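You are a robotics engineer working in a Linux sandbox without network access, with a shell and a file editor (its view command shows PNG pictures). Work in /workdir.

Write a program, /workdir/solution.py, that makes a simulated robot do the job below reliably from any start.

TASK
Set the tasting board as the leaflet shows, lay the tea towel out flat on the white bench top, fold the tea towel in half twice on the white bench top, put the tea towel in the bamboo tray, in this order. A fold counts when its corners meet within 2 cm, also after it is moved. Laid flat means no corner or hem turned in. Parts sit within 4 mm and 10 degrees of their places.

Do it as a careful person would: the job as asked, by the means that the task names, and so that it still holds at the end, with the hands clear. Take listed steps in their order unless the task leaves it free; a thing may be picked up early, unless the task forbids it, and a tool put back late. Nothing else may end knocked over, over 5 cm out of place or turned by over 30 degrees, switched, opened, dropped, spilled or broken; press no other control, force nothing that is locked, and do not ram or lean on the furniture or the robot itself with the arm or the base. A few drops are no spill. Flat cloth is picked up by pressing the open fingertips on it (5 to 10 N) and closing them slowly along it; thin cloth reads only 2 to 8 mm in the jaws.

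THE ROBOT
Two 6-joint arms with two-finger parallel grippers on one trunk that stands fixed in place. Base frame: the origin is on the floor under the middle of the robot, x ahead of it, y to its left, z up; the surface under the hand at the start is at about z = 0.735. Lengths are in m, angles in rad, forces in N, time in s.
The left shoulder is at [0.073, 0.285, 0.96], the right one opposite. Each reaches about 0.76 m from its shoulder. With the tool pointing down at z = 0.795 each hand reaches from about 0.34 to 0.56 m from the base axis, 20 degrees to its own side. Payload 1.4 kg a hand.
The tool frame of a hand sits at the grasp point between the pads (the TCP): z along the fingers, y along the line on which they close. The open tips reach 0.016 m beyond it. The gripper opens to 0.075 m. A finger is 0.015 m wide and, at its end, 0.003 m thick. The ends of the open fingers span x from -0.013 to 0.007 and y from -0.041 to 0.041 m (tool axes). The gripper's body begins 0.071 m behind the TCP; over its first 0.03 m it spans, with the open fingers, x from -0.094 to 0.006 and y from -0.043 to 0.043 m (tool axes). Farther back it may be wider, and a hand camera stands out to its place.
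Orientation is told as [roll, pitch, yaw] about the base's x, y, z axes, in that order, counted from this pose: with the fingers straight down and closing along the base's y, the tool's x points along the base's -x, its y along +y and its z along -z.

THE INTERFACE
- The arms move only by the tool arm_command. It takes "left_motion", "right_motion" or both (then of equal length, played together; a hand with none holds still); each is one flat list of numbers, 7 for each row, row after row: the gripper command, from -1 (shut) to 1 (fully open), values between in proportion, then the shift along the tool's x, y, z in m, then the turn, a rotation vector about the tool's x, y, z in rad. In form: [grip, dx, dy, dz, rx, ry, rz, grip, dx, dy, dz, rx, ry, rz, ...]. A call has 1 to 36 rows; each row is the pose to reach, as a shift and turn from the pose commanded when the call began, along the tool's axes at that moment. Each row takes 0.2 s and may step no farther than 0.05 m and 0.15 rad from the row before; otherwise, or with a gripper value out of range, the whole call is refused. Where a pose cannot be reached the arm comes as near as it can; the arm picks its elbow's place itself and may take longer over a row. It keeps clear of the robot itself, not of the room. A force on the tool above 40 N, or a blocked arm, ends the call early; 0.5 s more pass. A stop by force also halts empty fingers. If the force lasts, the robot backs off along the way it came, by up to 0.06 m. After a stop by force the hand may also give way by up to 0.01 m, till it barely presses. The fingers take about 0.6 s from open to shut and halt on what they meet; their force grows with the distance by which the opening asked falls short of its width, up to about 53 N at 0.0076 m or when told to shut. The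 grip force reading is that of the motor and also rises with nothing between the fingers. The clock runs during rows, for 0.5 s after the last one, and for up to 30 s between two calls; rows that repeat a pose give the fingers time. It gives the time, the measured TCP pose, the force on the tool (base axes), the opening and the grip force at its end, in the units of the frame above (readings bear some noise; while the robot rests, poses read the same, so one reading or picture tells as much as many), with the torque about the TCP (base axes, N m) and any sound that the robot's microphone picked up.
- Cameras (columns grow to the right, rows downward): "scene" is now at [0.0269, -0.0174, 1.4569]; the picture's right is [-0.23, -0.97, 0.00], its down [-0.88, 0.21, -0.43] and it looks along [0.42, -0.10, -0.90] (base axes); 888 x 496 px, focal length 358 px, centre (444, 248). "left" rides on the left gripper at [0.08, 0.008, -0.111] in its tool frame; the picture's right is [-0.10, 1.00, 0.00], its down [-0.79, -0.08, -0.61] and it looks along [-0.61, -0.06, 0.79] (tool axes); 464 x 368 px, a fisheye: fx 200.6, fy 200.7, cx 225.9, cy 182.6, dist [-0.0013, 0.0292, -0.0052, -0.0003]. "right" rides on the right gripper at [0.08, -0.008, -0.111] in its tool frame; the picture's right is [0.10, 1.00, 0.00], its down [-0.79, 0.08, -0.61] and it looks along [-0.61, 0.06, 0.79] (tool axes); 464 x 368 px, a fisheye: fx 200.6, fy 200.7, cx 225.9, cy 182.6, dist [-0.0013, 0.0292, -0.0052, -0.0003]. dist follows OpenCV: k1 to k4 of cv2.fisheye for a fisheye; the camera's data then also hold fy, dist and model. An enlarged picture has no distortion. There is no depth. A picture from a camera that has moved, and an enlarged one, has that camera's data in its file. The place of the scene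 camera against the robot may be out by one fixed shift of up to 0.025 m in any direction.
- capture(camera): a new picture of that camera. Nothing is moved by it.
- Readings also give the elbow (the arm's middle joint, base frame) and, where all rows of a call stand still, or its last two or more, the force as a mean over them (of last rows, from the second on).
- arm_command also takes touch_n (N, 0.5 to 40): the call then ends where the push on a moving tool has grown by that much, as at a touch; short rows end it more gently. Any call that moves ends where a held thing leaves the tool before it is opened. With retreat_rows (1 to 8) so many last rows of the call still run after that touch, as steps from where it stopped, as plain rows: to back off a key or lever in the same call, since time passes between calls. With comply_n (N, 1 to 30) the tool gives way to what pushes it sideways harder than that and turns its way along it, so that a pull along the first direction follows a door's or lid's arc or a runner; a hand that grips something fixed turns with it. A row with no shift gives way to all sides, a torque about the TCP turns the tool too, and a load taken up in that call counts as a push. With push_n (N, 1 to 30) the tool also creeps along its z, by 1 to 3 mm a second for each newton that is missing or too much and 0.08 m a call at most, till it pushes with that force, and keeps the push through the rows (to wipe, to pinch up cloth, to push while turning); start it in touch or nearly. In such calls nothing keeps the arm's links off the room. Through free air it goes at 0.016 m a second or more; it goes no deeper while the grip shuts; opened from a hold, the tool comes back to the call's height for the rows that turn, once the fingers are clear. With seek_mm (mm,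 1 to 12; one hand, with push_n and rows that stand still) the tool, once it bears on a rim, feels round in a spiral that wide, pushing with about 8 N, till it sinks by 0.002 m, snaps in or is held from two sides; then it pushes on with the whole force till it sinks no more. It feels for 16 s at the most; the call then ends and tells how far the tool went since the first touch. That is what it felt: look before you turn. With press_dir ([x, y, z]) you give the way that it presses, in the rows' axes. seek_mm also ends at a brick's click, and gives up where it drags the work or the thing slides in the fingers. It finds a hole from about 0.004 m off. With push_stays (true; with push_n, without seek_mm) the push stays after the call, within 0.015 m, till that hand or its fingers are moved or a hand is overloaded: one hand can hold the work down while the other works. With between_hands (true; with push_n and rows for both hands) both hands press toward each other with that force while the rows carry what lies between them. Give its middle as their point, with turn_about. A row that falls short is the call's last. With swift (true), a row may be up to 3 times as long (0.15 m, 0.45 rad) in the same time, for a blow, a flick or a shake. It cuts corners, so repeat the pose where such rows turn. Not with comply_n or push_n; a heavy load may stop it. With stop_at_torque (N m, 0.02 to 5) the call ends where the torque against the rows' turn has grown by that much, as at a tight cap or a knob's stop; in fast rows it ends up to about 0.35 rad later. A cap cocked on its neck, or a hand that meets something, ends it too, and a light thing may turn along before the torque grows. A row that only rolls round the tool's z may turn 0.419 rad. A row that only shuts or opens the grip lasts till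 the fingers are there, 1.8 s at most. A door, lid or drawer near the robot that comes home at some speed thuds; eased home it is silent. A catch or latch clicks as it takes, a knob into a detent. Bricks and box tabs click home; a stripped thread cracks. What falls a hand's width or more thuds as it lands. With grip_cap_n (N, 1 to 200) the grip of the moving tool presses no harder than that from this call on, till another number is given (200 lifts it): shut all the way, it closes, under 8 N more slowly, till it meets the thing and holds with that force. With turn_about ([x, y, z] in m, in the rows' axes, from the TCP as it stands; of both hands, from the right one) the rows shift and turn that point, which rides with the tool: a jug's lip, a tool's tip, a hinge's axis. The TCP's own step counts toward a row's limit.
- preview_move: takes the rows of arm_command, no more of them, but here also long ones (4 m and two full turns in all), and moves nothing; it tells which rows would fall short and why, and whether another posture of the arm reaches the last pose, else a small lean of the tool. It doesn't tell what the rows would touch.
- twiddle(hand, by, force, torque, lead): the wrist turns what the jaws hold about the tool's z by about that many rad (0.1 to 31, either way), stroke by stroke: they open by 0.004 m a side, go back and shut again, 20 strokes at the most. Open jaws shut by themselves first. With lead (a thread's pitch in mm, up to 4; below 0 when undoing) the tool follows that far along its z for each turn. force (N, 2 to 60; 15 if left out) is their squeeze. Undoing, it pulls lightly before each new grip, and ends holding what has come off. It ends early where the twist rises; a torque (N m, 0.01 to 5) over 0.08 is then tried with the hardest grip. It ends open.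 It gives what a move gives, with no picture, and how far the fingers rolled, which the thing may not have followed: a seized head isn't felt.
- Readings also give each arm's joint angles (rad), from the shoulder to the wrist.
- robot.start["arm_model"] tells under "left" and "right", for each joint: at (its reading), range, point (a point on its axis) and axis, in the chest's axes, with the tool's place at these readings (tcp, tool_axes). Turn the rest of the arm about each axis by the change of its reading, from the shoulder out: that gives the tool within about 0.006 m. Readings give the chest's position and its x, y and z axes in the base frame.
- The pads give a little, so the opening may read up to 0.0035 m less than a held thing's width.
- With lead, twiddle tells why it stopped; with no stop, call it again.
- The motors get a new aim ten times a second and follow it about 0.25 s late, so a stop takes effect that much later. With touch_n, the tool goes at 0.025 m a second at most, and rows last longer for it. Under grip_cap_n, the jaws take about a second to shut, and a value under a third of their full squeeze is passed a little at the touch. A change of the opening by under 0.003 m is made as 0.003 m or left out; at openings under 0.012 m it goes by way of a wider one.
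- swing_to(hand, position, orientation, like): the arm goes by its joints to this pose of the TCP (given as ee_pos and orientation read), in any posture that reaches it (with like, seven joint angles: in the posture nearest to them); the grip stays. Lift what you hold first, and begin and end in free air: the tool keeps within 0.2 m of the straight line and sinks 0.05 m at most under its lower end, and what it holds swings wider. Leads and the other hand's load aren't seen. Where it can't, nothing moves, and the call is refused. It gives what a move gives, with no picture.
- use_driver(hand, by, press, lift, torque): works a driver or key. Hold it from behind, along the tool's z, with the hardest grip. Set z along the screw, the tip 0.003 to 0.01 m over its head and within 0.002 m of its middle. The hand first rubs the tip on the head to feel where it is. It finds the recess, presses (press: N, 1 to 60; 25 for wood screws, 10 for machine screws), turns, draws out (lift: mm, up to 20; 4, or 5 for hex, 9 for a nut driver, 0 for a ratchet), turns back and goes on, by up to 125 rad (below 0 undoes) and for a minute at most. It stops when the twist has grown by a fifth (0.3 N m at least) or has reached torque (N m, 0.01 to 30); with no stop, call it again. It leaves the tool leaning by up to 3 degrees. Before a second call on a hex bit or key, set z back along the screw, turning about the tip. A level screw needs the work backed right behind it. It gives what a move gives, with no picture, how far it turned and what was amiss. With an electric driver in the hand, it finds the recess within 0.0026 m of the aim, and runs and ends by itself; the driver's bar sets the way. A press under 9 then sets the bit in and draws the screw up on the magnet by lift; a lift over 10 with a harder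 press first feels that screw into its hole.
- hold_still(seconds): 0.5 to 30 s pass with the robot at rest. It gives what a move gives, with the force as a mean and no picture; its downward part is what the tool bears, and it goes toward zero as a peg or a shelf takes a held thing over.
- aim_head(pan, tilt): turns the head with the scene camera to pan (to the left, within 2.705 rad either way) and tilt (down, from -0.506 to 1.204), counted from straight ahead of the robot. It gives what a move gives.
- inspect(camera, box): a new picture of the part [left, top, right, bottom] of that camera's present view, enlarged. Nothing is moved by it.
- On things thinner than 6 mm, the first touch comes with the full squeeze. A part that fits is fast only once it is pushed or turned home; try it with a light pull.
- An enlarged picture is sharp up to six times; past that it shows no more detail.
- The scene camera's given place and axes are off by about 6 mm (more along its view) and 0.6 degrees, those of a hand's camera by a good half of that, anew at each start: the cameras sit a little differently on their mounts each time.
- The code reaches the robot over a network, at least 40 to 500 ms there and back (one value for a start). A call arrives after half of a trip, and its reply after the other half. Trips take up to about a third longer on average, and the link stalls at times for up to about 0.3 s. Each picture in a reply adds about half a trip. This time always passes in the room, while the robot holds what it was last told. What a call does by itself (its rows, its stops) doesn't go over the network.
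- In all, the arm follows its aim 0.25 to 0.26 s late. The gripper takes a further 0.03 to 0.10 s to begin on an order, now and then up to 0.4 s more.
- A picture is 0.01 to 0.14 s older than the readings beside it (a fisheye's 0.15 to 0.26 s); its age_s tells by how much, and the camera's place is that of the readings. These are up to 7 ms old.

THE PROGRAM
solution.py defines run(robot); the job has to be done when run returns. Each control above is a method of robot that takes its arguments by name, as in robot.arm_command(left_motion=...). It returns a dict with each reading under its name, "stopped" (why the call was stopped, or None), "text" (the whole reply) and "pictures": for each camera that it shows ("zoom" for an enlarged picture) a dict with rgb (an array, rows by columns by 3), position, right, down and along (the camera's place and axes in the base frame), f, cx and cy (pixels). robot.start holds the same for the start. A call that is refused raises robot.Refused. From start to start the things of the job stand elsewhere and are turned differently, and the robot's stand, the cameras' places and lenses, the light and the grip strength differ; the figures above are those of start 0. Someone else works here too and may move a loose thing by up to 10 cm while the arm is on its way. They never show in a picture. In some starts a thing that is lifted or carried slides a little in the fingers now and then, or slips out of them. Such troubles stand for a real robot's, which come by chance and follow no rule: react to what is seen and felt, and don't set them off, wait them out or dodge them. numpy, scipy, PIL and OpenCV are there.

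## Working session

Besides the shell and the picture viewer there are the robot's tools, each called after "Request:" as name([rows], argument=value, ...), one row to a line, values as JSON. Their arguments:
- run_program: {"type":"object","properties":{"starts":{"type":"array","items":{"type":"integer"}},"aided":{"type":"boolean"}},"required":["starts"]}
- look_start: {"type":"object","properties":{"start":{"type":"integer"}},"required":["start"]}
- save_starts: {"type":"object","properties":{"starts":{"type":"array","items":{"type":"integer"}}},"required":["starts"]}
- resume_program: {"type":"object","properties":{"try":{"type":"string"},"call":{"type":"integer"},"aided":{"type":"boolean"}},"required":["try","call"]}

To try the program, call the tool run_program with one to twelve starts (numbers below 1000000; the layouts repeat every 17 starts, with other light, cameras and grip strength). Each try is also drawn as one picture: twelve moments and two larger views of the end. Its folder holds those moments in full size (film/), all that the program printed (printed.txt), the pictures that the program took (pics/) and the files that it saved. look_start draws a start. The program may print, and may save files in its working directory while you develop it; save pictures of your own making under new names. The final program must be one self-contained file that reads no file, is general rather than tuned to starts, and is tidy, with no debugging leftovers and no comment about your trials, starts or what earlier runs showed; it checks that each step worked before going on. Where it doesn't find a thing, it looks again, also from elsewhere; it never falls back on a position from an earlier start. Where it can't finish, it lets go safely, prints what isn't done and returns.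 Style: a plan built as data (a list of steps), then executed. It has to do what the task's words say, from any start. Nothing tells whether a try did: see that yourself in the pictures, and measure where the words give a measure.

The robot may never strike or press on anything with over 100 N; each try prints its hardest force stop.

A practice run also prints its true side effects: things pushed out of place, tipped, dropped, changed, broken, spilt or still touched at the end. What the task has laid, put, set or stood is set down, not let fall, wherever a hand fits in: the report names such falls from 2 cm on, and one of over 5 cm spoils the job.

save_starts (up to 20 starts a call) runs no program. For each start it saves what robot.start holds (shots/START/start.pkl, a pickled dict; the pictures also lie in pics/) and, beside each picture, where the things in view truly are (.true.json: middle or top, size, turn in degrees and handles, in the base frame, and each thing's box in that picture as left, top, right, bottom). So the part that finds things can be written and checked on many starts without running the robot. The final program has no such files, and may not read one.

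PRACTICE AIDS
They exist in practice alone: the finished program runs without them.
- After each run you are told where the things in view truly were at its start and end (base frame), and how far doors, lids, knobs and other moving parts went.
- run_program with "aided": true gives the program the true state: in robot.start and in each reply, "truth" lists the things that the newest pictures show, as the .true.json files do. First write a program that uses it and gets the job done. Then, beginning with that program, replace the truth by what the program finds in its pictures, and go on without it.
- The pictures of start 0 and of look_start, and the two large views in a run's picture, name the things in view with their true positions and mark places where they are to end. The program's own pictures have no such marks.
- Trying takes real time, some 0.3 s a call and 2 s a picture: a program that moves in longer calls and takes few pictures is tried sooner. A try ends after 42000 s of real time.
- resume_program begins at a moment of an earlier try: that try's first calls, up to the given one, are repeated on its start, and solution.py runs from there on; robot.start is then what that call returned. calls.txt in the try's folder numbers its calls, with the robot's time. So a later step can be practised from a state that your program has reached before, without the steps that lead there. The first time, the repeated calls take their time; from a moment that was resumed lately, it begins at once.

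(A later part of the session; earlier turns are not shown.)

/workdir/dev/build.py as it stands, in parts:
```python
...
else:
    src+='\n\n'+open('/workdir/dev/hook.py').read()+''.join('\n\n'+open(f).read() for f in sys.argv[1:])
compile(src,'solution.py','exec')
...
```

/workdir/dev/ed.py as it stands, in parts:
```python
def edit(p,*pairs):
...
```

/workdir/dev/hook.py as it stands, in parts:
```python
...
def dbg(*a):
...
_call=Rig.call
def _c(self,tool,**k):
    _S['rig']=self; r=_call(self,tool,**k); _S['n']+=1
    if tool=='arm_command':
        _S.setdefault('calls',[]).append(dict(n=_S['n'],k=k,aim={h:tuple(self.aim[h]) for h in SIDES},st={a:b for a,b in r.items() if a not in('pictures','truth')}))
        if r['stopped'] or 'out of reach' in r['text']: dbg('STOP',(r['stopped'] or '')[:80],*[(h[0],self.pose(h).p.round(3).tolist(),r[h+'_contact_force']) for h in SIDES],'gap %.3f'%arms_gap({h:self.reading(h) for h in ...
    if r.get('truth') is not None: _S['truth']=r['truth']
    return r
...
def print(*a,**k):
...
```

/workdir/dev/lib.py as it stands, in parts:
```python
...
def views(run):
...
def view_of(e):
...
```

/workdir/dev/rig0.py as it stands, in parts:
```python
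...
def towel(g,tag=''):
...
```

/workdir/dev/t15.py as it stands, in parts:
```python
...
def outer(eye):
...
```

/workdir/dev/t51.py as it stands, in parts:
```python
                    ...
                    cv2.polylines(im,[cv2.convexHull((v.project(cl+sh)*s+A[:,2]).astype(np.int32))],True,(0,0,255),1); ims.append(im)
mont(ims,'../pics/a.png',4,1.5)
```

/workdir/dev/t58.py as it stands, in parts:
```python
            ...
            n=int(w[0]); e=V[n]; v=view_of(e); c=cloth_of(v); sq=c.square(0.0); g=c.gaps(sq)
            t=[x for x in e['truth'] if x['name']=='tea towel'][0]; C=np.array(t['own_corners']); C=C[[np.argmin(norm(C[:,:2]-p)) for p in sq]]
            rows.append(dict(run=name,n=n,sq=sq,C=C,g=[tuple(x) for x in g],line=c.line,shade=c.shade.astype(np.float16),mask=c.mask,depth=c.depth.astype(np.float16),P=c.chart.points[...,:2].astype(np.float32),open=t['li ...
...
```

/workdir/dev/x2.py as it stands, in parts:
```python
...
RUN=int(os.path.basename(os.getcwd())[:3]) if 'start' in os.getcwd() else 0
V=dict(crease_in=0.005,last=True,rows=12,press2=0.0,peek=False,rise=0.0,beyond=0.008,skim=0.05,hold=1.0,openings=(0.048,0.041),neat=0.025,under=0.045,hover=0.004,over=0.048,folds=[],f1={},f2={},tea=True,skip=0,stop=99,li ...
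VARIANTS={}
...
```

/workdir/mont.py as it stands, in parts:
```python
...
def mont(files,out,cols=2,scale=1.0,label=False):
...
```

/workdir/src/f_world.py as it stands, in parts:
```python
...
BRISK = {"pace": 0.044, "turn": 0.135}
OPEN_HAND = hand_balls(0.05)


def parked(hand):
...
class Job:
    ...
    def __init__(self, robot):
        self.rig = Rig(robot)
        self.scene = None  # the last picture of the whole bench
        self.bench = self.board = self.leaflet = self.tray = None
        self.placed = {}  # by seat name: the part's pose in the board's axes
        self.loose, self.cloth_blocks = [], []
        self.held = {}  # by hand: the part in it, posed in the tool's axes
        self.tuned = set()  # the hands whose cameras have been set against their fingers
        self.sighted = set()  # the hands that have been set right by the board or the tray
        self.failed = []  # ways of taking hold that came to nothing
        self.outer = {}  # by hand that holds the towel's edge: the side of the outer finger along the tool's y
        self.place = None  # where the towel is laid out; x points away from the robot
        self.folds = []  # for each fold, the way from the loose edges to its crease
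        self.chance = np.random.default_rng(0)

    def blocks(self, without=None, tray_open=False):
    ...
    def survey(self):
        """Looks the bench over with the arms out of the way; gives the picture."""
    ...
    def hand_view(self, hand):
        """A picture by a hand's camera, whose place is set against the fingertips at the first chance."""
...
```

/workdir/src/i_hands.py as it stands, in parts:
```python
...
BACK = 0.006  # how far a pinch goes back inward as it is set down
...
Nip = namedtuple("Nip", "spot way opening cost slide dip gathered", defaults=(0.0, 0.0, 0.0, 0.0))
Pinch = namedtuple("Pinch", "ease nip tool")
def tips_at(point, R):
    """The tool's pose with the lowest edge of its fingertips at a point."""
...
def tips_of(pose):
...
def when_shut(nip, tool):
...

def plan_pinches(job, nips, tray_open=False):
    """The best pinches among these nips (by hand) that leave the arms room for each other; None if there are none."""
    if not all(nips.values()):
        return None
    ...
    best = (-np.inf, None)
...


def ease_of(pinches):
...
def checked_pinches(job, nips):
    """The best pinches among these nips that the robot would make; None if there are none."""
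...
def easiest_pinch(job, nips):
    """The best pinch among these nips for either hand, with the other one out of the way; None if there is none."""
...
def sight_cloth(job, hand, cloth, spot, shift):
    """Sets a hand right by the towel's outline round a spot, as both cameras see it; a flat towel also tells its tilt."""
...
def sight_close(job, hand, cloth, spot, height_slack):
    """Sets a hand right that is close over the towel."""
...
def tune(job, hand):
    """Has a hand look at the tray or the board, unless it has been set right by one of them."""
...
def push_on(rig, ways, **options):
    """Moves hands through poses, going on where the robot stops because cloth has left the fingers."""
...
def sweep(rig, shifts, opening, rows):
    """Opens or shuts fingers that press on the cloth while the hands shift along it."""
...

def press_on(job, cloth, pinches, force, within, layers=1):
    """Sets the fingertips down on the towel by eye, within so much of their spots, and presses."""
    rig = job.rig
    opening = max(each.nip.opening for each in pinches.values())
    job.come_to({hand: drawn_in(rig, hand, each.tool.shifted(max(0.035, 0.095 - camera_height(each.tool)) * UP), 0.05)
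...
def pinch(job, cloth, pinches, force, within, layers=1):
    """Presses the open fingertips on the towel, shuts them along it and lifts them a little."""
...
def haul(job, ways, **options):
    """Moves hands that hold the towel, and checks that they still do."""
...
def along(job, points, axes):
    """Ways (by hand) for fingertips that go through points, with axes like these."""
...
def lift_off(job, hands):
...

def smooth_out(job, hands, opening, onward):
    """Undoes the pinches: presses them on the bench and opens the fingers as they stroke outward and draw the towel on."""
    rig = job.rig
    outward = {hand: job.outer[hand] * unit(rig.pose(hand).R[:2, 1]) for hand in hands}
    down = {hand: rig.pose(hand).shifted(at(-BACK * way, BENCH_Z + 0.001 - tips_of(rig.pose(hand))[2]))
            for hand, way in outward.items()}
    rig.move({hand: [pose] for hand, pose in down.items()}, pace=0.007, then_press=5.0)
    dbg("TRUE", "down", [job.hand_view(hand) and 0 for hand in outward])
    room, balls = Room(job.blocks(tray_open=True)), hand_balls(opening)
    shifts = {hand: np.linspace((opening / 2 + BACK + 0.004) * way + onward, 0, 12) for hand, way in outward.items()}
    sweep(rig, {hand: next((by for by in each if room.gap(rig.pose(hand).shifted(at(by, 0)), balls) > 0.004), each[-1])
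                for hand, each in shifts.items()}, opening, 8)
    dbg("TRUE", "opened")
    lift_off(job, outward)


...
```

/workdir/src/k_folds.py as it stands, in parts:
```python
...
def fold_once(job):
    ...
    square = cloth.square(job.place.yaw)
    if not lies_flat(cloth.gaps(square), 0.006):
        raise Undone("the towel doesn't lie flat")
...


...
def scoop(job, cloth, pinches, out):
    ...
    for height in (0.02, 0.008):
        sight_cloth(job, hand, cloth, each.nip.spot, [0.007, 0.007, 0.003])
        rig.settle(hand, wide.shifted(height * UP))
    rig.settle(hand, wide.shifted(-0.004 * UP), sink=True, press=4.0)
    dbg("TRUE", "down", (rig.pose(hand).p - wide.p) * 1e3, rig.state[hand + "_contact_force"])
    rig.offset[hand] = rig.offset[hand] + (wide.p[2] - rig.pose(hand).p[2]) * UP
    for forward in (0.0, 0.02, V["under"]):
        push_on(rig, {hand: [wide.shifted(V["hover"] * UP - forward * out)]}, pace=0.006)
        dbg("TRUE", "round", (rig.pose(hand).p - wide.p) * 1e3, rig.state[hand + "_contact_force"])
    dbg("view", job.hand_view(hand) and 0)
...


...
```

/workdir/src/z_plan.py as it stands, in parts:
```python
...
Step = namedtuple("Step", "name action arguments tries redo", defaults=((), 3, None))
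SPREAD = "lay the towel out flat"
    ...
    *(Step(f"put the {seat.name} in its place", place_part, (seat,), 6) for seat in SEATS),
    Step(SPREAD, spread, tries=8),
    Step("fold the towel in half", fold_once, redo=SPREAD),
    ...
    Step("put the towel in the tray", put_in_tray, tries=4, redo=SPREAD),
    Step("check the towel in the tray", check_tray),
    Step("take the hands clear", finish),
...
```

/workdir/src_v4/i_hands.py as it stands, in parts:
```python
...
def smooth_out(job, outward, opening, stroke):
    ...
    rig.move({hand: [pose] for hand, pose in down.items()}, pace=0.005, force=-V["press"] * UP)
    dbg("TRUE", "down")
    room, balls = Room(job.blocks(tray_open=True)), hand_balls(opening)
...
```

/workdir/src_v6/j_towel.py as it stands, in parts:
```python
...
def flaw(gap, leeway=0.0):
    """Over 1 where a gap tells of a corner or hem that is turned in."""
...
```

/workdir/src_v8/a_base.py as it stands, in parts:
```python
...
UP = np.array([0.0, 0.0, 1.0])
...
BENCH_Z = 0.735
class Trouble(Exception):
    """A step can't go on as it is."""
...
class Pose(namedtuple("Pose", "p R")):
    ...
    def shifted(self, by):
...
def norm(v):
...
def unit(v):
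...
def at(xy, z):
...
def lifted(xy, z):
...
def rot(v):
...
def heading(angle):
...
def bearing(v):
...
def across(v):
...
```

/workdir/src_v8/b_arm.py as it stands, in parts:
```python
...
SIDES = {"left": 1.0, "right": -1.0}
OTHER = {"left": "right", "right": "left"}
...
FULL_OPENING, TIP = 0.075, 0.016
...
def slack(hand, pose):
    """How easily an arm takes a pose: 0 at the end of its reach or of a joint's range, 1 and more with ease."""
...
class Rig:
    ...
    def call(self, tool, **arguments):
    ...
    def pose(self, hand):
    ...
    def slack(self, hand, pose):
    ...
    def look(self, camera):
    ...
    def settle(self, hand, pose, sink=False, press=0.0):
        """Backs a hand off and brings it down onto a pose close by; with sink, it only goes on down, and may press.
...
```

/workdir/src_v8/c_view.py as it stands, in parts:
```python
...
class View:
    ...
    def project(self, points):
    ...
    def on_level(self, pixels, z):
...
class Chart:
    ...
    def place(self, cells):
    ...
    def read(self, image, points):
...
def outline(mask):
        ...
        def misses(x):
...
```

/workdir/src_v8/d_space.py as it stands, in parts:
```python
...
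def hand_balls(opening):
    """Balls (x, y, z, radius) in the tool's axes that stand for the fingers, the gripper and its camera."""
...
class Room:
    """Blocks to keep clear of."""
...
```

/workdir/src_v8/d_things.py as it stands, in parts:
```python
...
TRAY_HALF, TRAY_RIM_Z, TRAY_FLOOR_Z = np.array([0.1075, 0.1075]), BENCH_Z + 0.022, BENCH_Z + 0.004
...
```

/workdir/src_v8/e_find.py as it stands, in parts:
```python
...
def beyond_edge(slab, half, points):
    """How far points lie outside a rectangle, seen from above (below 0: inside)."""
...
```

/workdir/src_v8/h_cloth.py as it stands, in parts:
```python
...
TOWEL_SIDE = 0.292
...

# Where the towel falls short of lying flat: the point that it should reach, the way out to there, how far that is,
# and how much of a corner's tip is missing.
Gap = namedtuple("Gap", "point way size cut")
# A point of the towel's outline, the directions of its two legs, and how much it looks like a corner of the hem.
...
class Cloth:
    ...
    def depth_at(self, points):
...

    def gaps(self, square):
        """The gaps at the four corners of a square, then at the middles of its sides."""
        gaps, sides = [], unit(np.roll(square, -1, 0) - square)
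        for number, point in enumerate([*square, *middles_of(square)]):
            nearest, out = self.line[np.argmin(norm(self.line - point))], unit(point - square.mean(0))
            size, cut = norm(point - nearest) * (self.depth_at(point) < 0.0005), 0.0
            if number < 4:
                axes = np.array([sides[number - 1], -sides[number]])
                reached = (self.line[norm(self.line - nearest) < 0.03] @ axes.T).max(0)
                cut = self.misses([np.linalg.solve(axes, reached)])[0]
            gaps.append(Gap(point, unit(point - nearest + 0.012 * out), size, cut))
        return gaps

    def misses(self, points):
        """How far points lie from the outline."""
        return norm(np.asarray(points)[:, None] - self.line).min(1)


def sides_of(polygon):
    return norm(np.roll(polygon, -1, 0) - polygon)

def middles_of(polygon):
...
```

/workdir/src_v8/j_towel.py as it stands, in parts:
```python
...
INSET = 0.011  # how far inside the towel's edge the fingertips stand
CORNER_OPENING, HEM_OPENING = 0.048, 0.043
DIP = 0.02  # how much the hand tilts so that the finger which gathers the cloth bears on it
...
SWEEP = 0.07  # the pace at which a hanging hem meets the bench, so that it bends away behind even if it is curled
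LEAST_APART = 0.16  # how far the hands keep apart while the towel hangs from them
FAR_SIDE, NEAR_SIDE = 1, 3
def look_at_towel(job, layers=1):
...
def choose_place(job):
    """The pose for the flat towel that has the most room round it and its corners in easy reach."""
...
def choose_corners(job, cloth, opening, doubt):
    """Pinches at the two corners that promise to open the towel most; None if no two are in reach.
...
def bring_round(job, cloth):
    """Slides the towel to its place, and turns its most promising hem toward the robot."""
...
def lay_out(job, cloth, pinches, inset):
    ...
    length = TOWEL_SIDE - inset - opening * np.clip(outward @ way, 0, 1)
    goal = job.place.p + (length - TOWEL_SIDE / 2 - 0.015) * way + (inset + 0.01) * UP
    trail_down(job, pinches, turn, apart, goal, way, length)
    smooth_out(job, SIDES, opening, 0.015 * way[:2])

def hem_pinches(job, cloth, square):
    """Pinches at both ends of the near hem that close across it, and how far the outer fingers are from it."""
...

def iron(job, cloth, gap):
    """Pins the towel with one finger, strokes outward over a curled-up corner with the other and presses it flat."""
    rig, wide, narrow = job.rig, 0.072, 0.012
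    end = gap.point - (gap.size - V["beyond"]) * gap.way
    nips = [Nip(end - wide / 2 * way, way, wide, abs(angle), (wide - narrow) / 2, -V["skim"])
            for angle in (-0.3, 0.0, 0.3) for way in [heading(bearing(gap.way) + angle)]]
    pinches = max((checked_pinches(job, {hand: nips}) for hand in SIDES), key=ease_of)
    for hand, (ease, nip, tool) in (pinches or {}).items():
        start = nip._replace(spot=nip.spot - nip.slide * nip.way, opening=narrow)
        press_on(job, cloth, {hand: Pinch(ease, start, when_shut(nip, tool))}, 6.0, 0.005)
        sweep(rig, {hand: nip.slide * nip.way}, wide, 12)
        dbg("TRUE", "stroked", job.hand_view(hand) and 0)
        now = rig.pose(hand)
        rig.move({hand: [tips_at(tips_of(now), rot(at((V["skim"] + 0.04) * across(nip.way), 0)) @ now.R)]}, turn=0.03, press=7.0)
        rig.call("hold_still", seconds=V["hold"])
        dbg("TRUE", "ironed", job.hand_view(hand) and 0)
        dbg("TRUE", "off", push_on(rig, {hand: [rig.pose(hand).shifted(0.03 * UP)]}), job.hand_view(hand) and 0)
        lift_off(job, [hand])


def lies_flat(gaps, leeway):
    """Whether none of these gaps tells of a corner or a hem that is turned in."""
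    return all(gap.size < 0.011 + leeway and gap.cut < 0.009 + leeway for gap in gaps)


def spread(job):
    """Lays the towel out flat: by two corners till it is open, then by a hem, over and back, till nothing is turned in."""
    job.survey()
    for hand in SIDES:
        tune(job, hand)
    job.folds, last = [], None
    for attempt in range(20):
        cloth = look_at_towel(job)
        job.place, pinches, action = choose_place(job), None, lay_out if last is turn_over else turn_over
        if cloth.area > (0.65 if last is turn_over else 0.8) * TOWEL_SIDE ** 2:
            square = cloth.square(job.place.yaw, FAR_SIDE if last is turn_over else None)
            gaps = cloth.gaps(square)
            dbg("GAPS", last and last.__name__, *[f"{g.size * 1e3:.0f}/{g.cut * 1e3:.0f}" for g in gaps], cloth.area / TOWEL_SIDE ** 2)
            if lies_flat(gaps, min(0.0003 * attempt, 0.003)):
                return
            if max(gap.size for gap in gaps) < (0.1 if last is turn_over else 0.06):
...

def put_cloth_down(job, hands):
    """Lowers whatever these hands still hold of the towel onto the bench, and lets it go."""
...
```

```bash
cd /workdir; cp -r src src_v9; cd dev; cat ed.py; cat > e1.py <<'E'
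from ed import *
edit('src/h_cloth.py',
('''# Where the towel falls short of lying flat: the point that it should reach, the way out to there, how far that is,
# and how much of a corner's tip is missing.
Gap = namedtuple("Gap", "point way size cut")''',
'''# Where the towel falls short of lying flat: the point that it should reach, the way out to there, how far that is,
# and at a corner how much of its tip is missing or stands up.
Gap = namedtuple("Gap", "point way size cut")'''))
cut('src/h_cloth.py','    def gaps(self, square):','    def misses(self, points):','''    def gaps(self, square):
        """The gaps at the four corners of a square, then at three stretches of each of its sides."""
        gaps, sides = [], unit(np.roll(square, -1, 0) - square)
        for point, before, after in zip(square, np.roll(sides, 1, 0), sides):
            nearest, axes = self.line[np.argmin(norm(self.line - point))], np.array([before, -after])
            reached = (self.line[norm(self.line - nearest) < 0.03] @ axes.T).max(0)
            shade = self.shade[(norm(self.chart.points[..., :2] - nearest) < 0.022) & (self.depth > 0.002)]
            cut = max(self.misses([np.linalg.solve(axes, reached)])[0], min(0.055 * shade.std(), 0.013))
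            gaps.append(Gap(point, unit(point - nearest + 0.012 * unit(before - after)), self.shortfalls([point])[0], cut))
        for middle, side in zip(middles_of(square), sides):
            for point in middle + np.outer([-0.075, 0.0, 0.075], side):
                size = np.median(self.shortfalls(point + np.outer(np.linspace(-0.04, 0.04, 9), side)))
                gaps.append(Gap(point, -across(side), size, 0.0))
        return gaps

    def shortfalls(self, points):
        """How far points lie outside the outline."""
        return self.misses(points) * (self.depth_at(np.asarray(points)) < 0.0005)

''')
edit('src/i_hands.py',
('''def press_on(job, cloth, pinches, force, within, layers=1):
    """Sets the fingertips down on the towel by eye, within so much of their spots, and presses."""
    rig = job.rig
    opening =''','''def come_over(job, cloth, pinches):
    """Brings hands over their pinches, and sets them right by the towel."""
    rig = job.rig
    opening ='''),
('''        sight_cloth(job, hand, cloth, each.nip.spot, [0.007, 0.007, 0.003])
    push_on(rig, {hand: [each.tool.shifted(0.018''','''        sight_cloth(job, hand, cloth, each.nip.spot, [0.007, 0.007, 0.003])


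def press_on(job, cloth, pinches, force, within, layers=1):
    """Sets the fingertips down on the towel by eye, within so much of their spots, and presses."""
    rig = job.rig
    come_over(job, cloth, pinches)
    push_on(rig, {hand: [each.tool.shifted(0.018'''),
('''def smooth_out(job, hands, opening, onward):
    """Undoes the pinches: presses them on the bench and opens the fingers as they stroke outward and draw the towel on."""''',
'''def smooth_out(job, hands, opening, onward, back=BACK):
    """Undoes the pinches: presses them on the bench and opens the fingers as they stroke outward and draw the towel on."""'''),
('at(-BACK * way,','at(-back * way,'),('(opening / 2 + BACK + 0.004)','(opening / 2 + back + 0.004)'),
('''    dbg("TRUE", "down", [job.hand_view(hand) and 0 for hand in outward])''','''    dbg("TRUE", "down")'''),
('''def plan_pinches(job, nips, tray_open=False):''','''def plan_pinches(job, nips, tray_open=False):'''))
edit('src/j_towel.py',
('''    goal = job.place.p + (length - TOWEL_SIDE / 2 - 0.015) * way + (inset + 0.01) * UP
''','''    back = job.chance.choice(V["backs"])
    dbg("BACK", back)
    onward = 0.012 + back / 2
    goal = job.place.p + (length - TOWEL_SIDE / 2 - onward) * way + (inset + 0.004 + back) * UP
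'''),
('smooth_out(job, SIDES, opening, 0.015 * way[:2])','smooth_out(job, SIDES, opening, onward * way[:2], back)'))
cut('src/j_towel.py','def iron(job, cloth, gap):','def put_cloth_down(job, hands):','''def iron(job, cloth, gap):
    """Pins the towel with one finger, strokes outward over a curled-up corner with the other and presses it flat."""
    rig, wide, narrow = job.rig, 0.072, 0.012
    size = max(gap.size, 0.012)
    end = gap.point - max(0.45 * size, 2 * size - 0.052) * gap.way
    pinches = easiest_pinch(job, [Nip(end - wide / 2 * way, way, wide, abs(angle), (wide - narrow) / 2, -SKIM)
                                  for angle in (-0.4, -0.2, 0.0, 0.2, 0.4) for way in [heading(bearing(gap.way) + angle)]])
    for hand, (ease, nip, tool) in (pinches or {}).items():
        start = nip._replace(spot=nip.spot - nip.slide * nip.way, opening=narrow)
        press_on(job, cloth, {hand: Pinch(ease, start, when_shut(nip, tool))}, 6.0, 0.004)
        sweep(rig, {hand: nip.slide * nip.way}, wide, 12)
        dbg("TRUE", "stroked", job.hand_view(hand) and 0)
        now = rig.pose(hand)
        push_on(rig, {hand: [tips_at(tips_of(now), rot(at((SKIM + 0.04) * across(nip.way), 0)) @ now.R)]}, turn=0.03, press=7.0)
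        rig.call("hold_still", seconds=1.0)
        dbg("TRUE", "ironed", job.hand_view(hand) and 0)
        lift_off(job, [hand])


def pull_hem(job, cloth, gap):
    """Pins the towel with one hand; the other comes down on a raised hem with an inward stroke that splays it, and pulls."""
    rig, out = job.rig, at(gap.way, 0)
    crest = job.scene.on_level(job.scene.project(at(gap.point - gap.size * gap.way, BENCH_Z)), BENCH_Z + 0.012)[:2]
    pull = [Nip(crest - SPLAY * gap.way, across(gap.way), FULL_OPENING)]
    pin = [Nip(gap.point - 0.25 * gap.way, heading(bearing(across(gap.way)) + angle), FULL_OPENING, 0.3 * abs(angle))
           for angle in (-0.8, -0.4, 0.0, 0.4, 0.8)]
    for hand in sorted(SIDES, key=lambda hand: -ease_of(plan_pinches(job, {hand: pull, OTHER[hand]: pin}))):
        pinches = checked_pinches(job, {hand: pull, OTHER[hand]: pin})
        if pinches:
            break
    else:
        return
    down = {each: pinches[each].tool for each in SIDES}
    come_over(job, cloth, pinches)
    for each in SIDES:
        above = down[each].shifted(0.021 * UP + SPLAY * out * (each == hand))
        push_on(rig, {each: [above]}, pace=0.012)
        sight_close(job, each, cloth, pinches[each].nip.spot, 0.002)
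        rig.settle(each, above)
    dbg("TRUE", "above", hand, (rig.pose(hand).p - down[hand].p) * 1e3)
    push_on(rig, {each: [down[each]] for each in SIDES}, pace=0.004, then_press=7.0)
    dbg("TRUE", "splayed", (rig.pose(hand).p - down[hand].p) * 1e3, job.rig.look("scene") and 0)
    end = at(gap.point - 0.012 * gap.way, tips_of(rig.pose(hand))[2])
    push_on(rig, along(job, {hand: [end]}, {hand: rig.pose(hand).R}), pace=0.005, press=7.0)
    rig.call("hold_still", seconds=1.0)
    dbg("TRUE", "pulled", (tips_of(rig.pose(hand)) - end) * 1e3, [rig.state[h + "_contact_force"] for h in SIDES])
    lift_off(job, SIDES)


def flaws_among(gaps, leeway):
    """The gaps, by number, that tell of a corner or a hem that is turned in."""
    return {number: gap for number, gap in enumerate(gaps)
            if gap.size > (0.014 if number < 4 else 0.01) + leeway or gap.cut > 0.009 + leeway}


def mend(job, cloth, flaws, tried):
    """Pulls out a hem or irons a corner, unless that was tried without gain; False if there is nothing to try.

    tried holds, by a flaw's number, how large it was at the last try."""
    for number, gap in sorted(flaws.items(), key=lambda flaw: (flaw[0] < 4, -flaw[1].size)):
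        size = gap.cut if number < 4 else gap.size
        if 0.008 < size < tried.get(number, 0.045) - 0.004:
            tried[number] = size
            dbg("MEND", number, size)
            (iron if number < 4 else pull_hem)(job, cloth, gap)
            return True
    return False


def take_from_tray(job, cloth):
    """Lifts the towel off the tray, and sets it down in its place."""
    middle = cloth.inset(cloth.middle, min(0.05, 0.9 * cloth.depth.max())) if cloth.depth_at(cloth.middle) < 0.04 else cloth.middle
    nips = [Nip(middle, heading(angle), 0.066) for angle in np.arange(4) * np.pi / 4]
    pinches = max((plan_pinches(job, {hand: nips}, tray_open=True) for hand in SIDES), key=ease_of)
    if not pinches:
        raise Trouble("no hand can take the towel from the tray")
    pinch(job, cloth, pinches, 9.0, 0.01, 8)
    haul(job, along(job, {hand: [at(middle, BENCH_Z + rise) for rise in (0.1, 0.3)] for hand in pinches},
                    {hand: each.tool.R for hand, each in pinches.items()}))
    put_cloth_down(job, list(pinches))


def spread(job):
    """Lays the towel out flat: by two corners till it is open, then by a hem, over and back, till nothing is turned in."""
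    job.survey()
    for hand in SIDES:
        tune(job, hand)
    job.folds, last, tried = [], None, {}
    while job.has_time():
        cloth, job.place = look_at_towel(job), choose_place(job)
        pinches, action = None, lay_out if last is turn_over else turn_over
        if job.tray and np.mean(beyond_edge(job.tray, TRAY_HALF, lifted(cloth.line, BENCH_Z)) < 0) > 0.4:
            dbg("LAY", "from_tray", 0)
            take_from_tray(job, cloth)
            continue
        if cloth.area > (0.65 if last is turn_over else 0.8) * TOWEL_SIDE ** 2:
            square = cloth.square(job.place.yaw, FAR_SIDE if last is turn_over else None)
            gaps = cloth.gaps(square)
            flaws, worst = flaws_among(gaps, min(0.0001 * job.lays, 0.002)), max(gap.size for gap in gaps)
            dbg("GAPS", last and last.__name__, *[f"{g.size * 1e3:.0f}/{g.cut * 1e3:.0f}" for g in gaps[:4]], *["|" + ",".join(f"{g.size * 1e3:.0f}" for g in gaps[k:k + 3]) for k in (4, 7, 10, 13)], cloth.area / TOWEL_SIDE ** 2)
            if not flaws:
                return
            if last is turn_over:
                flaws = {number: gap for number, gap in flaws.items() if number in (0, 3)}
            if (worst < 0.05 or last is turn_over) and mend(job, cloth, flaws, tried):
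                continue
            if worst < (0.11 if last is turn_over else 0.06):
                pinches, inset = hem_pinches(job, cloth, square)
        if not pinches:
            opening, doubt = CORNER_OPENINGS[job.lays % 2], 0.1 * min(job.lays, 4)
            action, pinches, inset = lay_out, choose_corners(job, cloth, opening, doubt), INSET
        dbg("LAY", action.__name__, inset if pinches else "bring round")
        job.lays, last, tried = job.lays + 1, action, {}
        if pinches:
            action(job, cloth, pinches, inset)
        else:
            bring_round(job, cloth)
    raise Trouble("the towel doesn't come out flat")


''')
edit('src/j_towel.py',
('CORNER_OPENING, HEM_OPENING = 0.048, 0.043','CORNER_OPENINGS, HEM_OPENING = (0.048, 0.041), 0.043'),
('''LEAST_APART = 0.16''','''SKIM = 0.05  # how much the hand tilts so that the finger which irons a corner passes just over the towel
SPLAY = 0.028  # how far the fingers go inward as they come down on a raised hem
LEAST_APART = 0.16'''))
edit('src/k_folds.py',('if not lies_flat(cloth.gaps(square), 0.006):','if flaws_among(cloth.gaps(square), 0.006):'))
edit('src/f_world.py',
('''        self.chance = np.random.default_rng(0)
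''','''        self.lays = 0  # how often the towel has been lifted to open it
        self.chance = np.random.default_rng(0)

    def has_time(self):
        return self.rig.state["clock"] < PATIENCE
'''),
('OPEN_HAND = hand_balls(0.05)\n','OPEN_HAND = hand_balls(0.05)\nPATIENCE = 12000.0  # seconds after which the towel is not laid out anew\n'))
edit('src/z_plan.py',('Step(SPREAD, spread, tries=8)','Step(SPREAD, spread, tries=40)'),
('Step("check the towel in the tray", check_tray)','Step("check the towel in the tray", check_tray, redo=SPREAD)'))
E
python3 e1.py; cat ../src/c_view.py | sed -n 1,140p
```

```text
def edit(p,*pairs):
    p='/workdir/'+p; s=open(p).read()
    for a,b in pairs:
        assert s.count(a)==1,(p,a[:60],s.count(a))
        s=s.replace(a,b)
    open(p,'w').write(s)
def cut(p,a,b,new=''):
    p='/workdir/'+p; s=open(p).read(); i=s.index(a); j=s.index(b,i) if b else len(s); open(p,'w').write(s[:i]+new+s[j:])
# ---------------------------------------------------------------- pictures

class View:
    """A picture with its camera's data and white-balanced colour measures."""

    def __init__(self, picture, white=None, shift=(0, 0, 0)):
        self.rgb = np.asarray(picture["rgb"], np.float32)
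        axes = np.array([picture["right"], picture["down"], picture["along"]], float).T
        self.pose = Pose(np.array(picture["position"], float) + axes @ shift, Rotation.from_matrix(axes).as_matrix())
        self.focal = np.array([picture["f"], picture.get("fy", picture["f"])])
        self.centre = np.array([picture["cx"], picture["cy"]]) - 0.5
        self.dist = picture.get("dist") if picture.get("model") == "fisheye" else None
        self.size = np.array(self.rgb.shape[1::-1])
        self.white = self.bench_colour() if white is None else white
        self.rgb /= self.white
        r, g, b = np.moveaxis(self.rgb, -1, 0)
        total = r + g + b + 0.08
        self.light = total / 3
        self.warm = (r - b) / total
        self.red = np.minimum(1.25 * (r + b) - 2.5 * g, 1.5 * (r - g)) / total
        self.green = (g - r) / total
        self.glaze = np.maximum(self.green, 0)
        off_hue = cv2.blur(g - b, (3, 3))
        self.teal = (g - r - np.maximum(3 * off_hue, -off_hue)) / total

    def bench_colour(self):
        """The colour of the bright, nearly grey part of the picture."""
        px = cv2.blur(self.rgb, (3, 3))[::3, ::3].reshape(-1, 3)
        top, low = px.max(1), px.min(1)
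        px = px[(low > 0.74 * top) & (top > 90) & (top < 250)]
        if len(px) < 50:
            return np.full(3, 200.0, np.float32)
        total = px.sum(1)
        level = np.percentile(total, 70)
        bright = px[total >= np.percentile(total, 40)]
        return (np.median(bright / bright.sum(1, keepdims=True), 0) * level).astype(np.float32)

    def project(self, points):
        c = (np.asarray(points, float) - self.pose.p) @ self.pose.R
        if self.dist is None:
            return self.centre + self.focal * c[..., :2] / np.maximum(c[..., 2:], 1e-3)
        r = np.maximum(norm(c[..., :2]), 1e-9)
        return self.centre + self.focal * c[..., :2] * (self.bend(np.arctan2(r, c[..., 2])) / r)[..., None]

    def bend(self, t):
        return t * (1 + sum(k * t ** (2 * i + 2) for i, k in enumerate(self.dist)))

    def rays(self, pixels):
        xy = (np.asarray(pixels, float) - self.centre) / self.focal
        if self.dist is not None:
            r = np.maximum(norm(xy), 1e-9)
            t = r
            for _ in range(6):
                t = t - (self.bend(t) - r) * 0.9
            return lifted(xy * (np.sin(t) / r)[..., None], np.cos(t)) @ self.pose.R.T
        return unit(lifted(xy, 1.0)) @ self.pose.R.T

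    def on_level(self, pixels, z):
        d = self.rays(pixels)
        return self.pose.p + d * ((z - self.pose.p[2]) / np.minimum(d[..., 2:], -1e-3))

    def shows(self, pixels, margin=2):
        inside = np.all((pixels >= margin) & (pixels <= self.size - 1 - margin), -1)
        if self.dist is not None:
            inside &= norm((pixels - self.centre) / self.focal) < 1.08
        return inside

    def covered(self, clouds, margin):
        """A mask of the picture's part that convex clouds of points take up, grown by a margin in pixels."""
        mask = np.zeros(self.light.shape, np.uint8)
        for cloud in clouds:
            uv = np.clip(self.project(cloud), -2000, 2000)
            cv2.fillConvexPoly(mask, cv2.convexHull(np.round(uv).astype(np.int32)), 1)
        return grown(mask, margin)

    def box_round(self, points):
        uv = self.project(points)
        low = np.clip(uv.min(0), 0, self.size - 12)
        return floats([*low, *np.clip(uv.max(0), low + 10, self.size)])


def sample(image, pixels):
    """Bilinear values of an image at an array of pixel places."""
    uv = np.asarray(pixels, np.float32)
    flat = uv if uv.ndim == 3 else uv.reshape(1, -1, 2)
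    values = cv2.remap(np.asarray(image, np.float32), flat, None, cv2.INTER_LINEAR, borderMode=cv2.BORDER_REPLICATE)
    return values.reshape(uv.shape[:-1] + image.shape[2:])


class Chart:
    """A square grid on a level plane, onto which pictures are drawn as seen from above."""

    def __init__(self, middle, half, cell, z=BENCH_Z):
        self.cell, self.z = cell, z
        self.origin = np.asarray(middle[:2], float) - half
        steps = np.arange(int(2 * half / cell) + 1)
        self.shape = (len(steps), len(steps))
        self.points = lifted(self.place(np.stack(np.meshgrid(steps, steps), -1)), z)

    def place(self, cells):
        return self.origin + self.cell * np.asarray(cells, float)

    def cells(self, points):
        return (np.asarray(points, float)[..., :2] - self.origin) / self.cell

    def draw(self, view, image):
        uv = view.project(self.points)
        values = sample(image, uv)
        values[~view.shows(uv, 0)] = 0
        return values

    def read(self, image, points):
        return sample(image, self.cells(points))


def blobs(mask, least):
    """The connected parts of a mask with at least so many cells, the largest first."""
    count, labels, stats, _ = cv2.connectedComponentsWithStats(mask.astype(np.uint8), connectivity=4)
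    order = sorted(range(1, count), key=lambda k: -stats[k, 4])
    return [labels == k for k in order if stats[k, 4] >= least]


def outline(mask):
    contours = cv2.findContours(mask.astype(np.uint8), cv2.RETR_EXTERNAL, cv2.CHAIN_APPROX_NONE)[0]
    return max(contours, key=cv2.contourArea)[:, 0].astype(float)


def disc(radius):
    return cv2.getStructuringElement(cv2.MORPH_ELLIPSE, (2 * int(radius) + 1,) * 2)


def opened(mask, radius):
    return cv2.morphologyEx(mask.astype(np.uint8), cv2.MORPH_OPEN, disc(radius)) > 0


def closed(mask, radius):
    return cv2.morphologyEx(mask.astype(np.uint8), cv2.MORPH_CLOSE, disc(radius)) > 0


def grown(mask, radius):
```

```bash
cd /workdir/dev; cat keep.py; grep -n -E "^ ?(86[5-9]|87[0-2]) " ../runs/037_start220/dbg.txt | cut -c1-150; python3 - <<'E'
L=open('/workdir/runs/037_start220/calls.txt').read().splitlines()
print(L[:3]); 
import re
for l in L:
    if re.match(r'\s*(8[6-9]\d|9[0-2]\d)\b',l) and 'inspect' in l: print(l[:100])
E
```

```text
"""keep.py RUN n : saves the rig's calibration at that moment"""
from lib import *
run,n=sys.argv[1],int(sys.argv[2]); W=pickle.load(open(f'/workdir/runs/{run}/views.pkl','rb')); W=[e for e in W if e['n']<=n]
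class R: pass
def rig_of(e):
    r=R(); r.start=e['state']; return Rig(r)
e=W[-1]; rig=rig_of(e); out=dict(offset={},twist={},shift={})
for h in SIDES:
    tool,rd=Pose(*e['tools'][h]),rig.reading(h)
    out['offset'][h]=tool.p-rd.p; out['twist'][h]=np.linalg.solve(wrist_axes(h,rd).T,rotvec(tool.R@rd.R.T))
    v=[x for x in W if x['cam']==h][-1]; raw=rig_of(v).reading(h)@Pose(*v['tools'][h]).inverse()@Pose(*v['pose'])
    out['shift'][h]=raw.R.T@(raw.p-v['pic']['position'])
print(out); pickle.dump(out,open(f'/workdir/dev/keep_{run}.pkl','wb'))
554: 865 1247.9 TRUE opened 0.9 0.752 [[321, 130, 735], [564, 107, 752], [580, -161, 747], [306, -143, 736]] ('l', [346, 123, 738], 42.6) ('r', [347, 
555: 869 1257.3 survey [ 0.462 -0.397  0.751] -77.3439 ['teapot', 'lid', 'cup 1', 'cup 2', 'cup 3']
556: 870 1257.3 TRUE look 0.89 0.752 [[325, 132, 736], [564, 107, 752], [580, -161, 747], [309, -144, 736]]
557: 870 1257.3 GAPS lay_out 12/3 1/1 20/23 14/3 0/0 0/0 0/0 29/0 0.9477
558: 870 1257.3 PREVIEW ok
559: 870 1257.3 LAY turn_over 0.024
['1 1.2 s aim_head', '2 5.9 s arm_command', '3 6.1 s capture']
860 1194.5 s inspect
899 1257.8 s inspect
900 1258.3 s inspect
```

```bash
cd /workdir/dev; grep -E "^ 574 " ../runs/037_start220/dbg.txt | cut -c1-60; grep -E "^(5[7-9][0-9]|6[01][0-9]) .*inspect" ../runs/037_start220/calls.txt; python3 keep.py 037_start220 574 >/dev/null
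sed -i 's/beyond=0.008,skim=0.05,hold=1.0,openings=(0.048,0.041)/hold=1.0,backs=(0.006,0.025)/' x2.py
cat > variants.py <<'E'
V.update(src='037_start220',folds=[],steps=['spread','fold_once','press_crease','turn_lengthwise','fold_again','turn_to_tray','put_in_tray','check_tray'],limit=2200,backs=(0.025,),last=False)
E
python3 build.py x2.py x8.py
```

```text
 574  768.2 TRUE look 0.95 0.755 [[292, 132, 741], [563, 96,
 574  768.2 GAPS lay_out 10/10 2/3 17/18 3/6 0/0 0/0 0/0 23/
 574  768.2 PREVIEW ok
 574  768.2 LAY turn_over 0.024
589 768.8 s inspect
590 769.3 s inspect
2910 lines
```

Request:
resume_program(try="037_start220", call=590, aided=true)

```text
start 220: the program ran to its end; ended at 881 s after 77 calls; force stops 0; side effects: none; picture: runs/058_start220/film.png
truly, at the start (base frame, m): tasting board middle [0.452, -0.4, 0.743], turned -78.0 degrees; clay teapot middle [0.449, -0.223, 0.759], turned -156.0 degrees; teapot lid middle [0.289, -0.421, 0.748], turned 96.0 degrees; tasting cup middle [0.29, -0.345, 0.752], turned 76.0 degrees; tasting cup middle [0.331, -0.065, 0.752], turned 4.0 degrees; tasting cup middle [0.312, -0.242, 0.752], turned -174.0 degrees; tea towel middle [0.437, 0.017, 0.75], its own corners [[0.392, 0.132, 0.736], [0.387, 0.024, 0.736], [0.512, -0.058, 0.736], [0.51, 0.089, 0.736]], 34% lying open; white bench top top [0.57, -0.01, 0.735], turned -90.0 degrees; bamboo tray top [0.41, 0.325, 0.739], turned -90.0 degrees; bamboo tray middle [0.41, 0.325, 0.746], turned -90.0 degrees
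truly, at the end (base frame, m): tasting board middle [0.452, -0.4, 0.743], turned -78.0 degrees; clay teapot middle [0.487, -0.395, 0.769], turned -78.0 degrees; teapot lid middle [0.488, -0.393, 0.799], turned 119.0 degrees; tasting cup middle [0.398, -0.344, 0.762], turned 58.0 degrees; tasting cup middle [0.428, -0.473, 0.762], turned -64.0 degrees; tasting cup middle [0.412, -0.408, 0.762], turned 59.0 degrees; tea towel middle [0.434, -0.021, 0.737], its own corners [[0.287, 0.125, 0.743], [0.575, 0.115, 0.756], [0.581, -0.164, 0.736], [0.297, -0.162, 0.754]], 97% lying open; white bench top top [0.57, -0.01, 0.735], turned -90.0 degrees; bamboo tray top [0.41, 0.325, 0.739], turned -90.0 degrees
time up
real 2227 clock 880.0 calls 74
```

```bash
cd /workdir/runs/058_start220; cut -c1-260 dbg.txt | grep -v -E "PREVIEW ok|survey"
```

```text
   2  769.3 STEP lay the towel out flat
   7  769.3 TRUE look 0.95 0.755 [[292, 132, 741], [563, 96, 754], [577, -165, 736], [291, -148, 751]]
   7  769.3 GAPS None 10/10 2/3 17/17 3/5 |0,0,0 |0,0,1 |0,0,0 |6,23,8 0.9781
   7  769.3 MEND 14 0.0229
  11  783.5 cloth seen left [ 0.221 -5.096 -5.848] [-2.125 -0.11   0.324] 0.8287
  13  784.9 cloth seen right [-3.042  8.276 -0.204] [ 0.364 -0.826  1.188] 0.8869
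  15  786.6 tip seen left [-18.5  -7.5   0. ] 0.0875
  17  788.1 cloth seen left [-0.551  0.071  0.948] [-0.299 -0.136 -0.256] 0.6142
  20  791.5 tip seen right [-5.5  5.5  0. ] 0.9714
  21  793.8 TRUE above left [-25.209   3.808  24.979] 0.95 0.755 [[292, 132, 741], [563, 96, 754], [577, -165, 736], [291, -148, 751]] ('l', [320, -2, 761], 73.9) ('r', [557, -20, 761], 74.2)
  23  796.5 TRUE splayed [1.091 3.908 0.479] 0 0.94 0.754 [[297, 126, 739], [561, 96, 754], [576, -164, 736], [293, -143, 754]] ('l', [346, -2, 736], 73.9) ('r', [553, -22, 735], 73.9)
  25  800.5 TRUE pulled [ 20.448 -11.504  12.333] [[0.0, 4.0, 9.4], [2.9, 0.4, 7.0]] 0.98 0.754 [[286, 124, 743], [557, 97, 754], [582, -162, 736], [298, -162, 754]] ('l', [331, -17, 749], 73.6) ('r', [553, -22, 734], 73.9)
  30  810.1 TRUE look 0.98 0.754 [[285, 124, 743], [557, 97, 754], [582, -162, 736], [298, -161, 754]]
  30  810.1 GAPS None 11/13 1/4 17/18 1/3 |0,0,0 |0,0,0 |0,0,0 |0,0,0 1.0227
  30  810.1 MEND 2 0.0181
  34  821.1 cloth seen left [-5.09  -9.013 -5.56 ] [ 0.8   -0.592 -0.013] 0.875
  37  824.6 tip seen left [-4. -5.  0.] 0.9712
  37  824.6 hover left [-1.827 -3.21   8.403]
  39  826.5 tip seen left [5.  0.5 0. ] 0.9592
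  39  826.5 pressed left -4.0032 [ 2.673 -2.91   0.   ] [-5.8, 2.8, 9.3]
  39  826.5 TRUE pressed 0.98 0.754 [[285, 124, 743], [557, 97, 754], [582, -162, 736], [298, -161, 754]] ('l', [545, 73, 736], 12.5)
  42  831.0 TRUE stroked 0 0.95 0.754 [[286, 125, 742], [575, 119, 745], [582, -162, 736], [297, -162, 754]] ('l', [558, 83, 735], 71.9)
  46  835.6 TRUE ironed 0 0.97 0.754 [[286, 124, 743], [578, 124, 743], [581, -163, 736], [297, -162, 754]] ('l', [559, 84, 739], 71.9)
  51  844.1 TRUE look 0.97 0.76 [[286, 124, 743], [566, 110, 760], [581, -163, 736], [297, -162, 754]]
  51  844.1 GAPS None 11/13 2/4 13/12 2/3 |0,0,0 |0,0,1 |0,0,0 |0,0,0 1.0198
  51  844.1 MEND 2 0.0122
  55  854.8 cloth seen left [-1.023 -3.277 -1.929] [ 0.213 -0.235  0.269] 0.9372
  58  858.3 tip seen left [-5.  -4.5  0. ] 0.8954
  58  858.3 hover left [-4.447 -3.254  9.797]
  60  860.4 tip seen left [0. 0. 0.] 0.9112
  60  860.4 hover left [-1.347 -1.354  8.197]
  62  862.4 tip seen left [3.  0.5 0. ] 0.9029
  62  862.4 pressed left -2.4966 [ 2.353 -1.954  0.   ] [0.8, -0.6, 7.3]
  62  862.4 TRUE pressed 0.97 0.76 [[286, 124, 743], [568, 108, 760], [581, -163, 736], [297, -162, 754]] ('l', [553, 68, 736], 12.2)
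  65  867.0 TRUE stroked 0 0.96 0.754 [[287, 125, 742], [580, 113, 736], [581, -164, 736], [297, -162, 754]] ('l', [565, 81, 735], 71.6)
  69  871.5 TRUE ironed 0 0.97 0.754 [[287, 125, 742], [584, 116, 735], [581, -164, 736], [297, -162, 754]] ('l', [567, 83, 738], 71.6)
  74  880.0 TRUE look 0.97 0.756 [[287, 125, 743], [575, 115, 756], [581, -164, 736], [297, -162, 754]]
  74  880.0 PRINT time up
```

```bash
cd /workdir/dev; cat > cv.py <<'E'
from lib import *
# cv.py cols size RUN:n,n[:k] : crops round true corner(s) (scene or hand views)
ims=[]; W=int(sys.argv[2])
for a in sys.argv[3:]:
    run,ns,k=a.split(':'); V=views(run+'*')
    for n in ns.split(','):
        m=min(V,key=lambda q:abs(q-int(n))); e=V[m]; v=view_of(e); t=[x for x in e['truth'] if x['name']=='tea towel'][0]; C=np.array(t['own_corners'])[int(k)]
        c=v.project(C); r=np.abs(v.project(C+0.045*np.eye(3))-c).max(); s=W/2/r
        im=cv2.warpAffine(np.clip(v.rgb[...,::-1]**0.8*260,0,255).astype(np.uint8),np.array([[s,0,W/2-s*c[0]],[0,s,W/2-s*c[1]]]),(W,W),flags=cv2.INTER_CUBIC)
        cv2.putText(im,f"{run} {m} z{(C[2]-0.736)*1e3:.0f}",(3,14),0,.5,(0,0,255),1); ims.append(im)
mont(ims,'../pics/a.png',int(sys.argv[1]),1)
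E
python3 cv.py 5 300 058:30,42,46,51,55,65,69,74:1 058:74,7:3
```

```text
(no output)
```

View /workdir/pics/a.png

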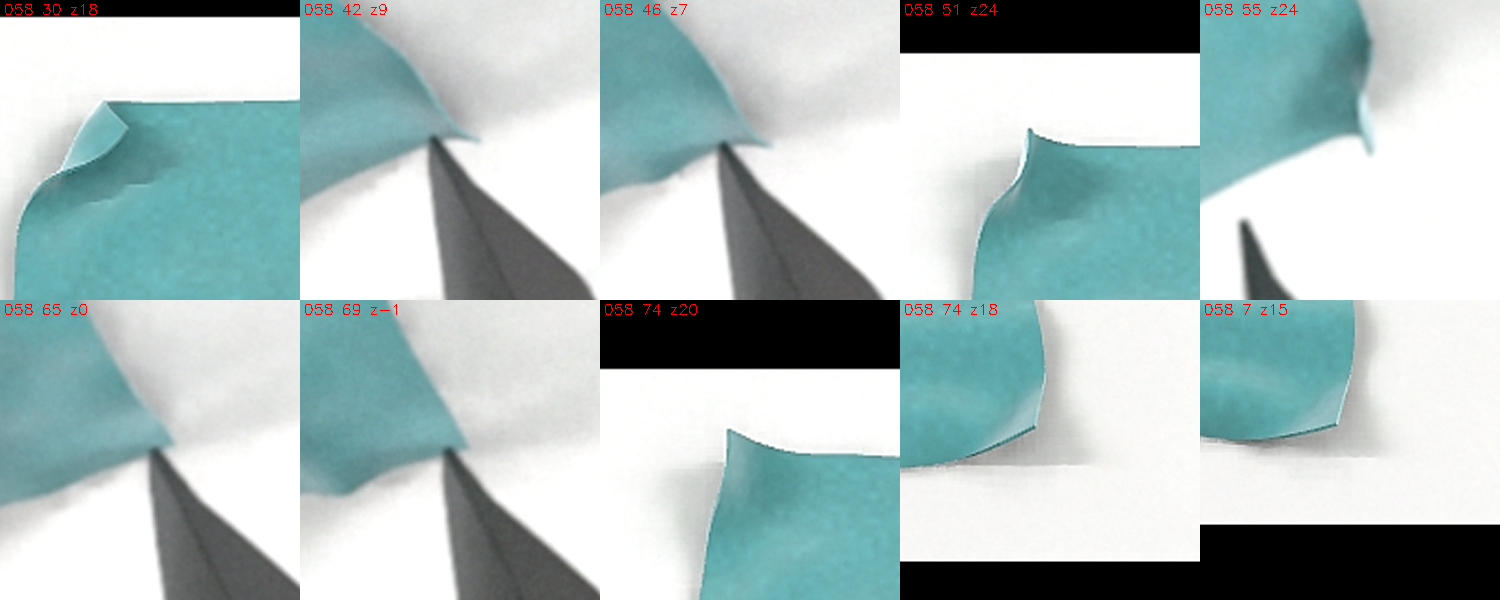

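```bash
cd /workdir/dev; cat > e2.py <<'E'
from ed import *
edit('dev/hook.py',("_S['rig']=self; r=_call(self,tool,**k); _S['n']+=1","_S['rig']=self; r=_call(self,tool,**k); _S['n']+=1\n    if _S['n']==1: _S['t0']=_time.time()"))
cut('src/j_towel.py','    crest = job.scene.on_level','def flaws_among','''    crest = job.scene.on_level(job.scene.project(at(gap.point - gap.size * gap.way, BENCH_Z)), BENCH_Z + 0.012)[:2]
    half = ((gap.point - crest) @ gap.way + SPLAY - 0.012) / 2
    pull = [Nip(crest + (half - SPLAY) * gap.way, across(gap.way), FULL_OPENING)]
    pin = [Nip(gap.point - 0.25 * gap.way, heading(bearing(across(gap.way)) + angle), FULL_OPENING, 0.3 * abs(angle))
           for angle in (-0.8, -0.4, 0.0, 0.4, 0.8)]
    puller = max(SIDES, key=lambda hand: ease_of(plan_pinches(job, {hand: pull, OTHER[hand]: pin})))
    pinches = checked_pinches(job, {puller: pull, OTHER[puller]: pin})
    if not pinches:
        return
    down = {hand: each.tool.shifted(-half * out * (hand == puller)) for hand, each in pinches.items()}
    come_over(job, cloth, pinches)
    for hand in SIDES:
        above = down[hand].shifted(0.021 * UP + SPLAY * out * (hand == puller))
        push_on(rig, {hand: [above]}, pace=0.012)
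        sight_close(job, hand, cloth, pinches[hand].nip.spot, 0.002)
        rig.settle(hand, above)
    dbg("TRUE", "above", puller, (rig.pose(puller).p - down[puller].p) * 1e3)
    push_on(rig, {hand: [pose] for hand, pose in down.items()}, pace=0.004, then_press=7.0)
    dbg("TRUE", "splayed", (rig.pose(puller).p - down[puller].p) * 1e3)
    push_on(rig, {puller: [rig.pose(puller).shifted(free_stroke(job, puller, 2 * half * gap.way, FULL_OPENING))]},
            pace=0.005, press=7.0)
    dbg("TRUE", "pulled", (rig.pose(puller).p - down[puller].p) * 1e3, 2e3 * half, [rig.state[h + "_contact_force"] for h in SIDES])
    lift_off(job, SIDES)


''')
edit('src/j_towel.py',('''        rig.call("hold_still", seconds=1.0)
        dbg("TRUE", "ironed"''','''        rig.call("hold_still", seconds=V["iron_hold"])
        dbg("TRUE", "ironed"'''),('max(0.45 * size, 2 * size - 0.052)','max(V["iron_end"], 2 * size - 0.052)'))
edit('src/i_hands.py',('''    room, balls = Room(job.blocks(tray_open=True)), hand_balls(opening)
    shifts = {hand: np.linspace((opening / 2 + back + 0.004) * way + onward, 0, 12) for hand, way in outward.items()}
    sweep(rig, {hand: next((by for by in each if room.gap(rig.pose(hand).shifted(at(by, 0)), balls) > 0.004), each[-1])
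                for hand, each in shifts.items()}, opening, 8)
''','''    sweep(rig, {hand: free_stroke(job, hand, (opening / 2 + back + 0.004) * way + onward, opening)
                for hand, way in outward.items()}, opening, 8)
'''),
('''def smooth_out(job''','''def free_stroke(job, hand, shift, opening):
    """As much of a level shift as a hand has room and reach for."""
    room, balls, pose = Room(job.blocks(tray_open=True)), hand_balls(opening), job.rig.pose(hand)
    return next((by for by in np.linspace(at(shift, 0), 0, 12)
                 if room.gap(pose.shifted(by), balls) > 0.004 and job.rig.slack(hand, pose.shifted(by)) > 0), np.zeros(3))


def smooth_out(job'''))
E
python3 e2.py; sed -i 's/hold=1.0,backs/hold=1.0,iron_hold=1.0,iron_end=0.005,backs/' x2.py
cat > variants.py <<'E'
V.update(src='037_start220',folds=[],steps=['spread','fold_once','press_crease','turn_lengthwise','fold_again','turn_to_tray','put_in_tray','check_tray'],limit=2000,backs=(0.025,),last=False,iron_hold=20.0,neat=0.04)
_fa=flaws_among
def flaws_among(gaps,leeway):
    _S['k']=_S.get('k',0)+1
    return _fa(gaps,leeway) if _S['k']<6 else {}
E
python3 build.py x2.py x8.py
```

```text
2914 lines
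```

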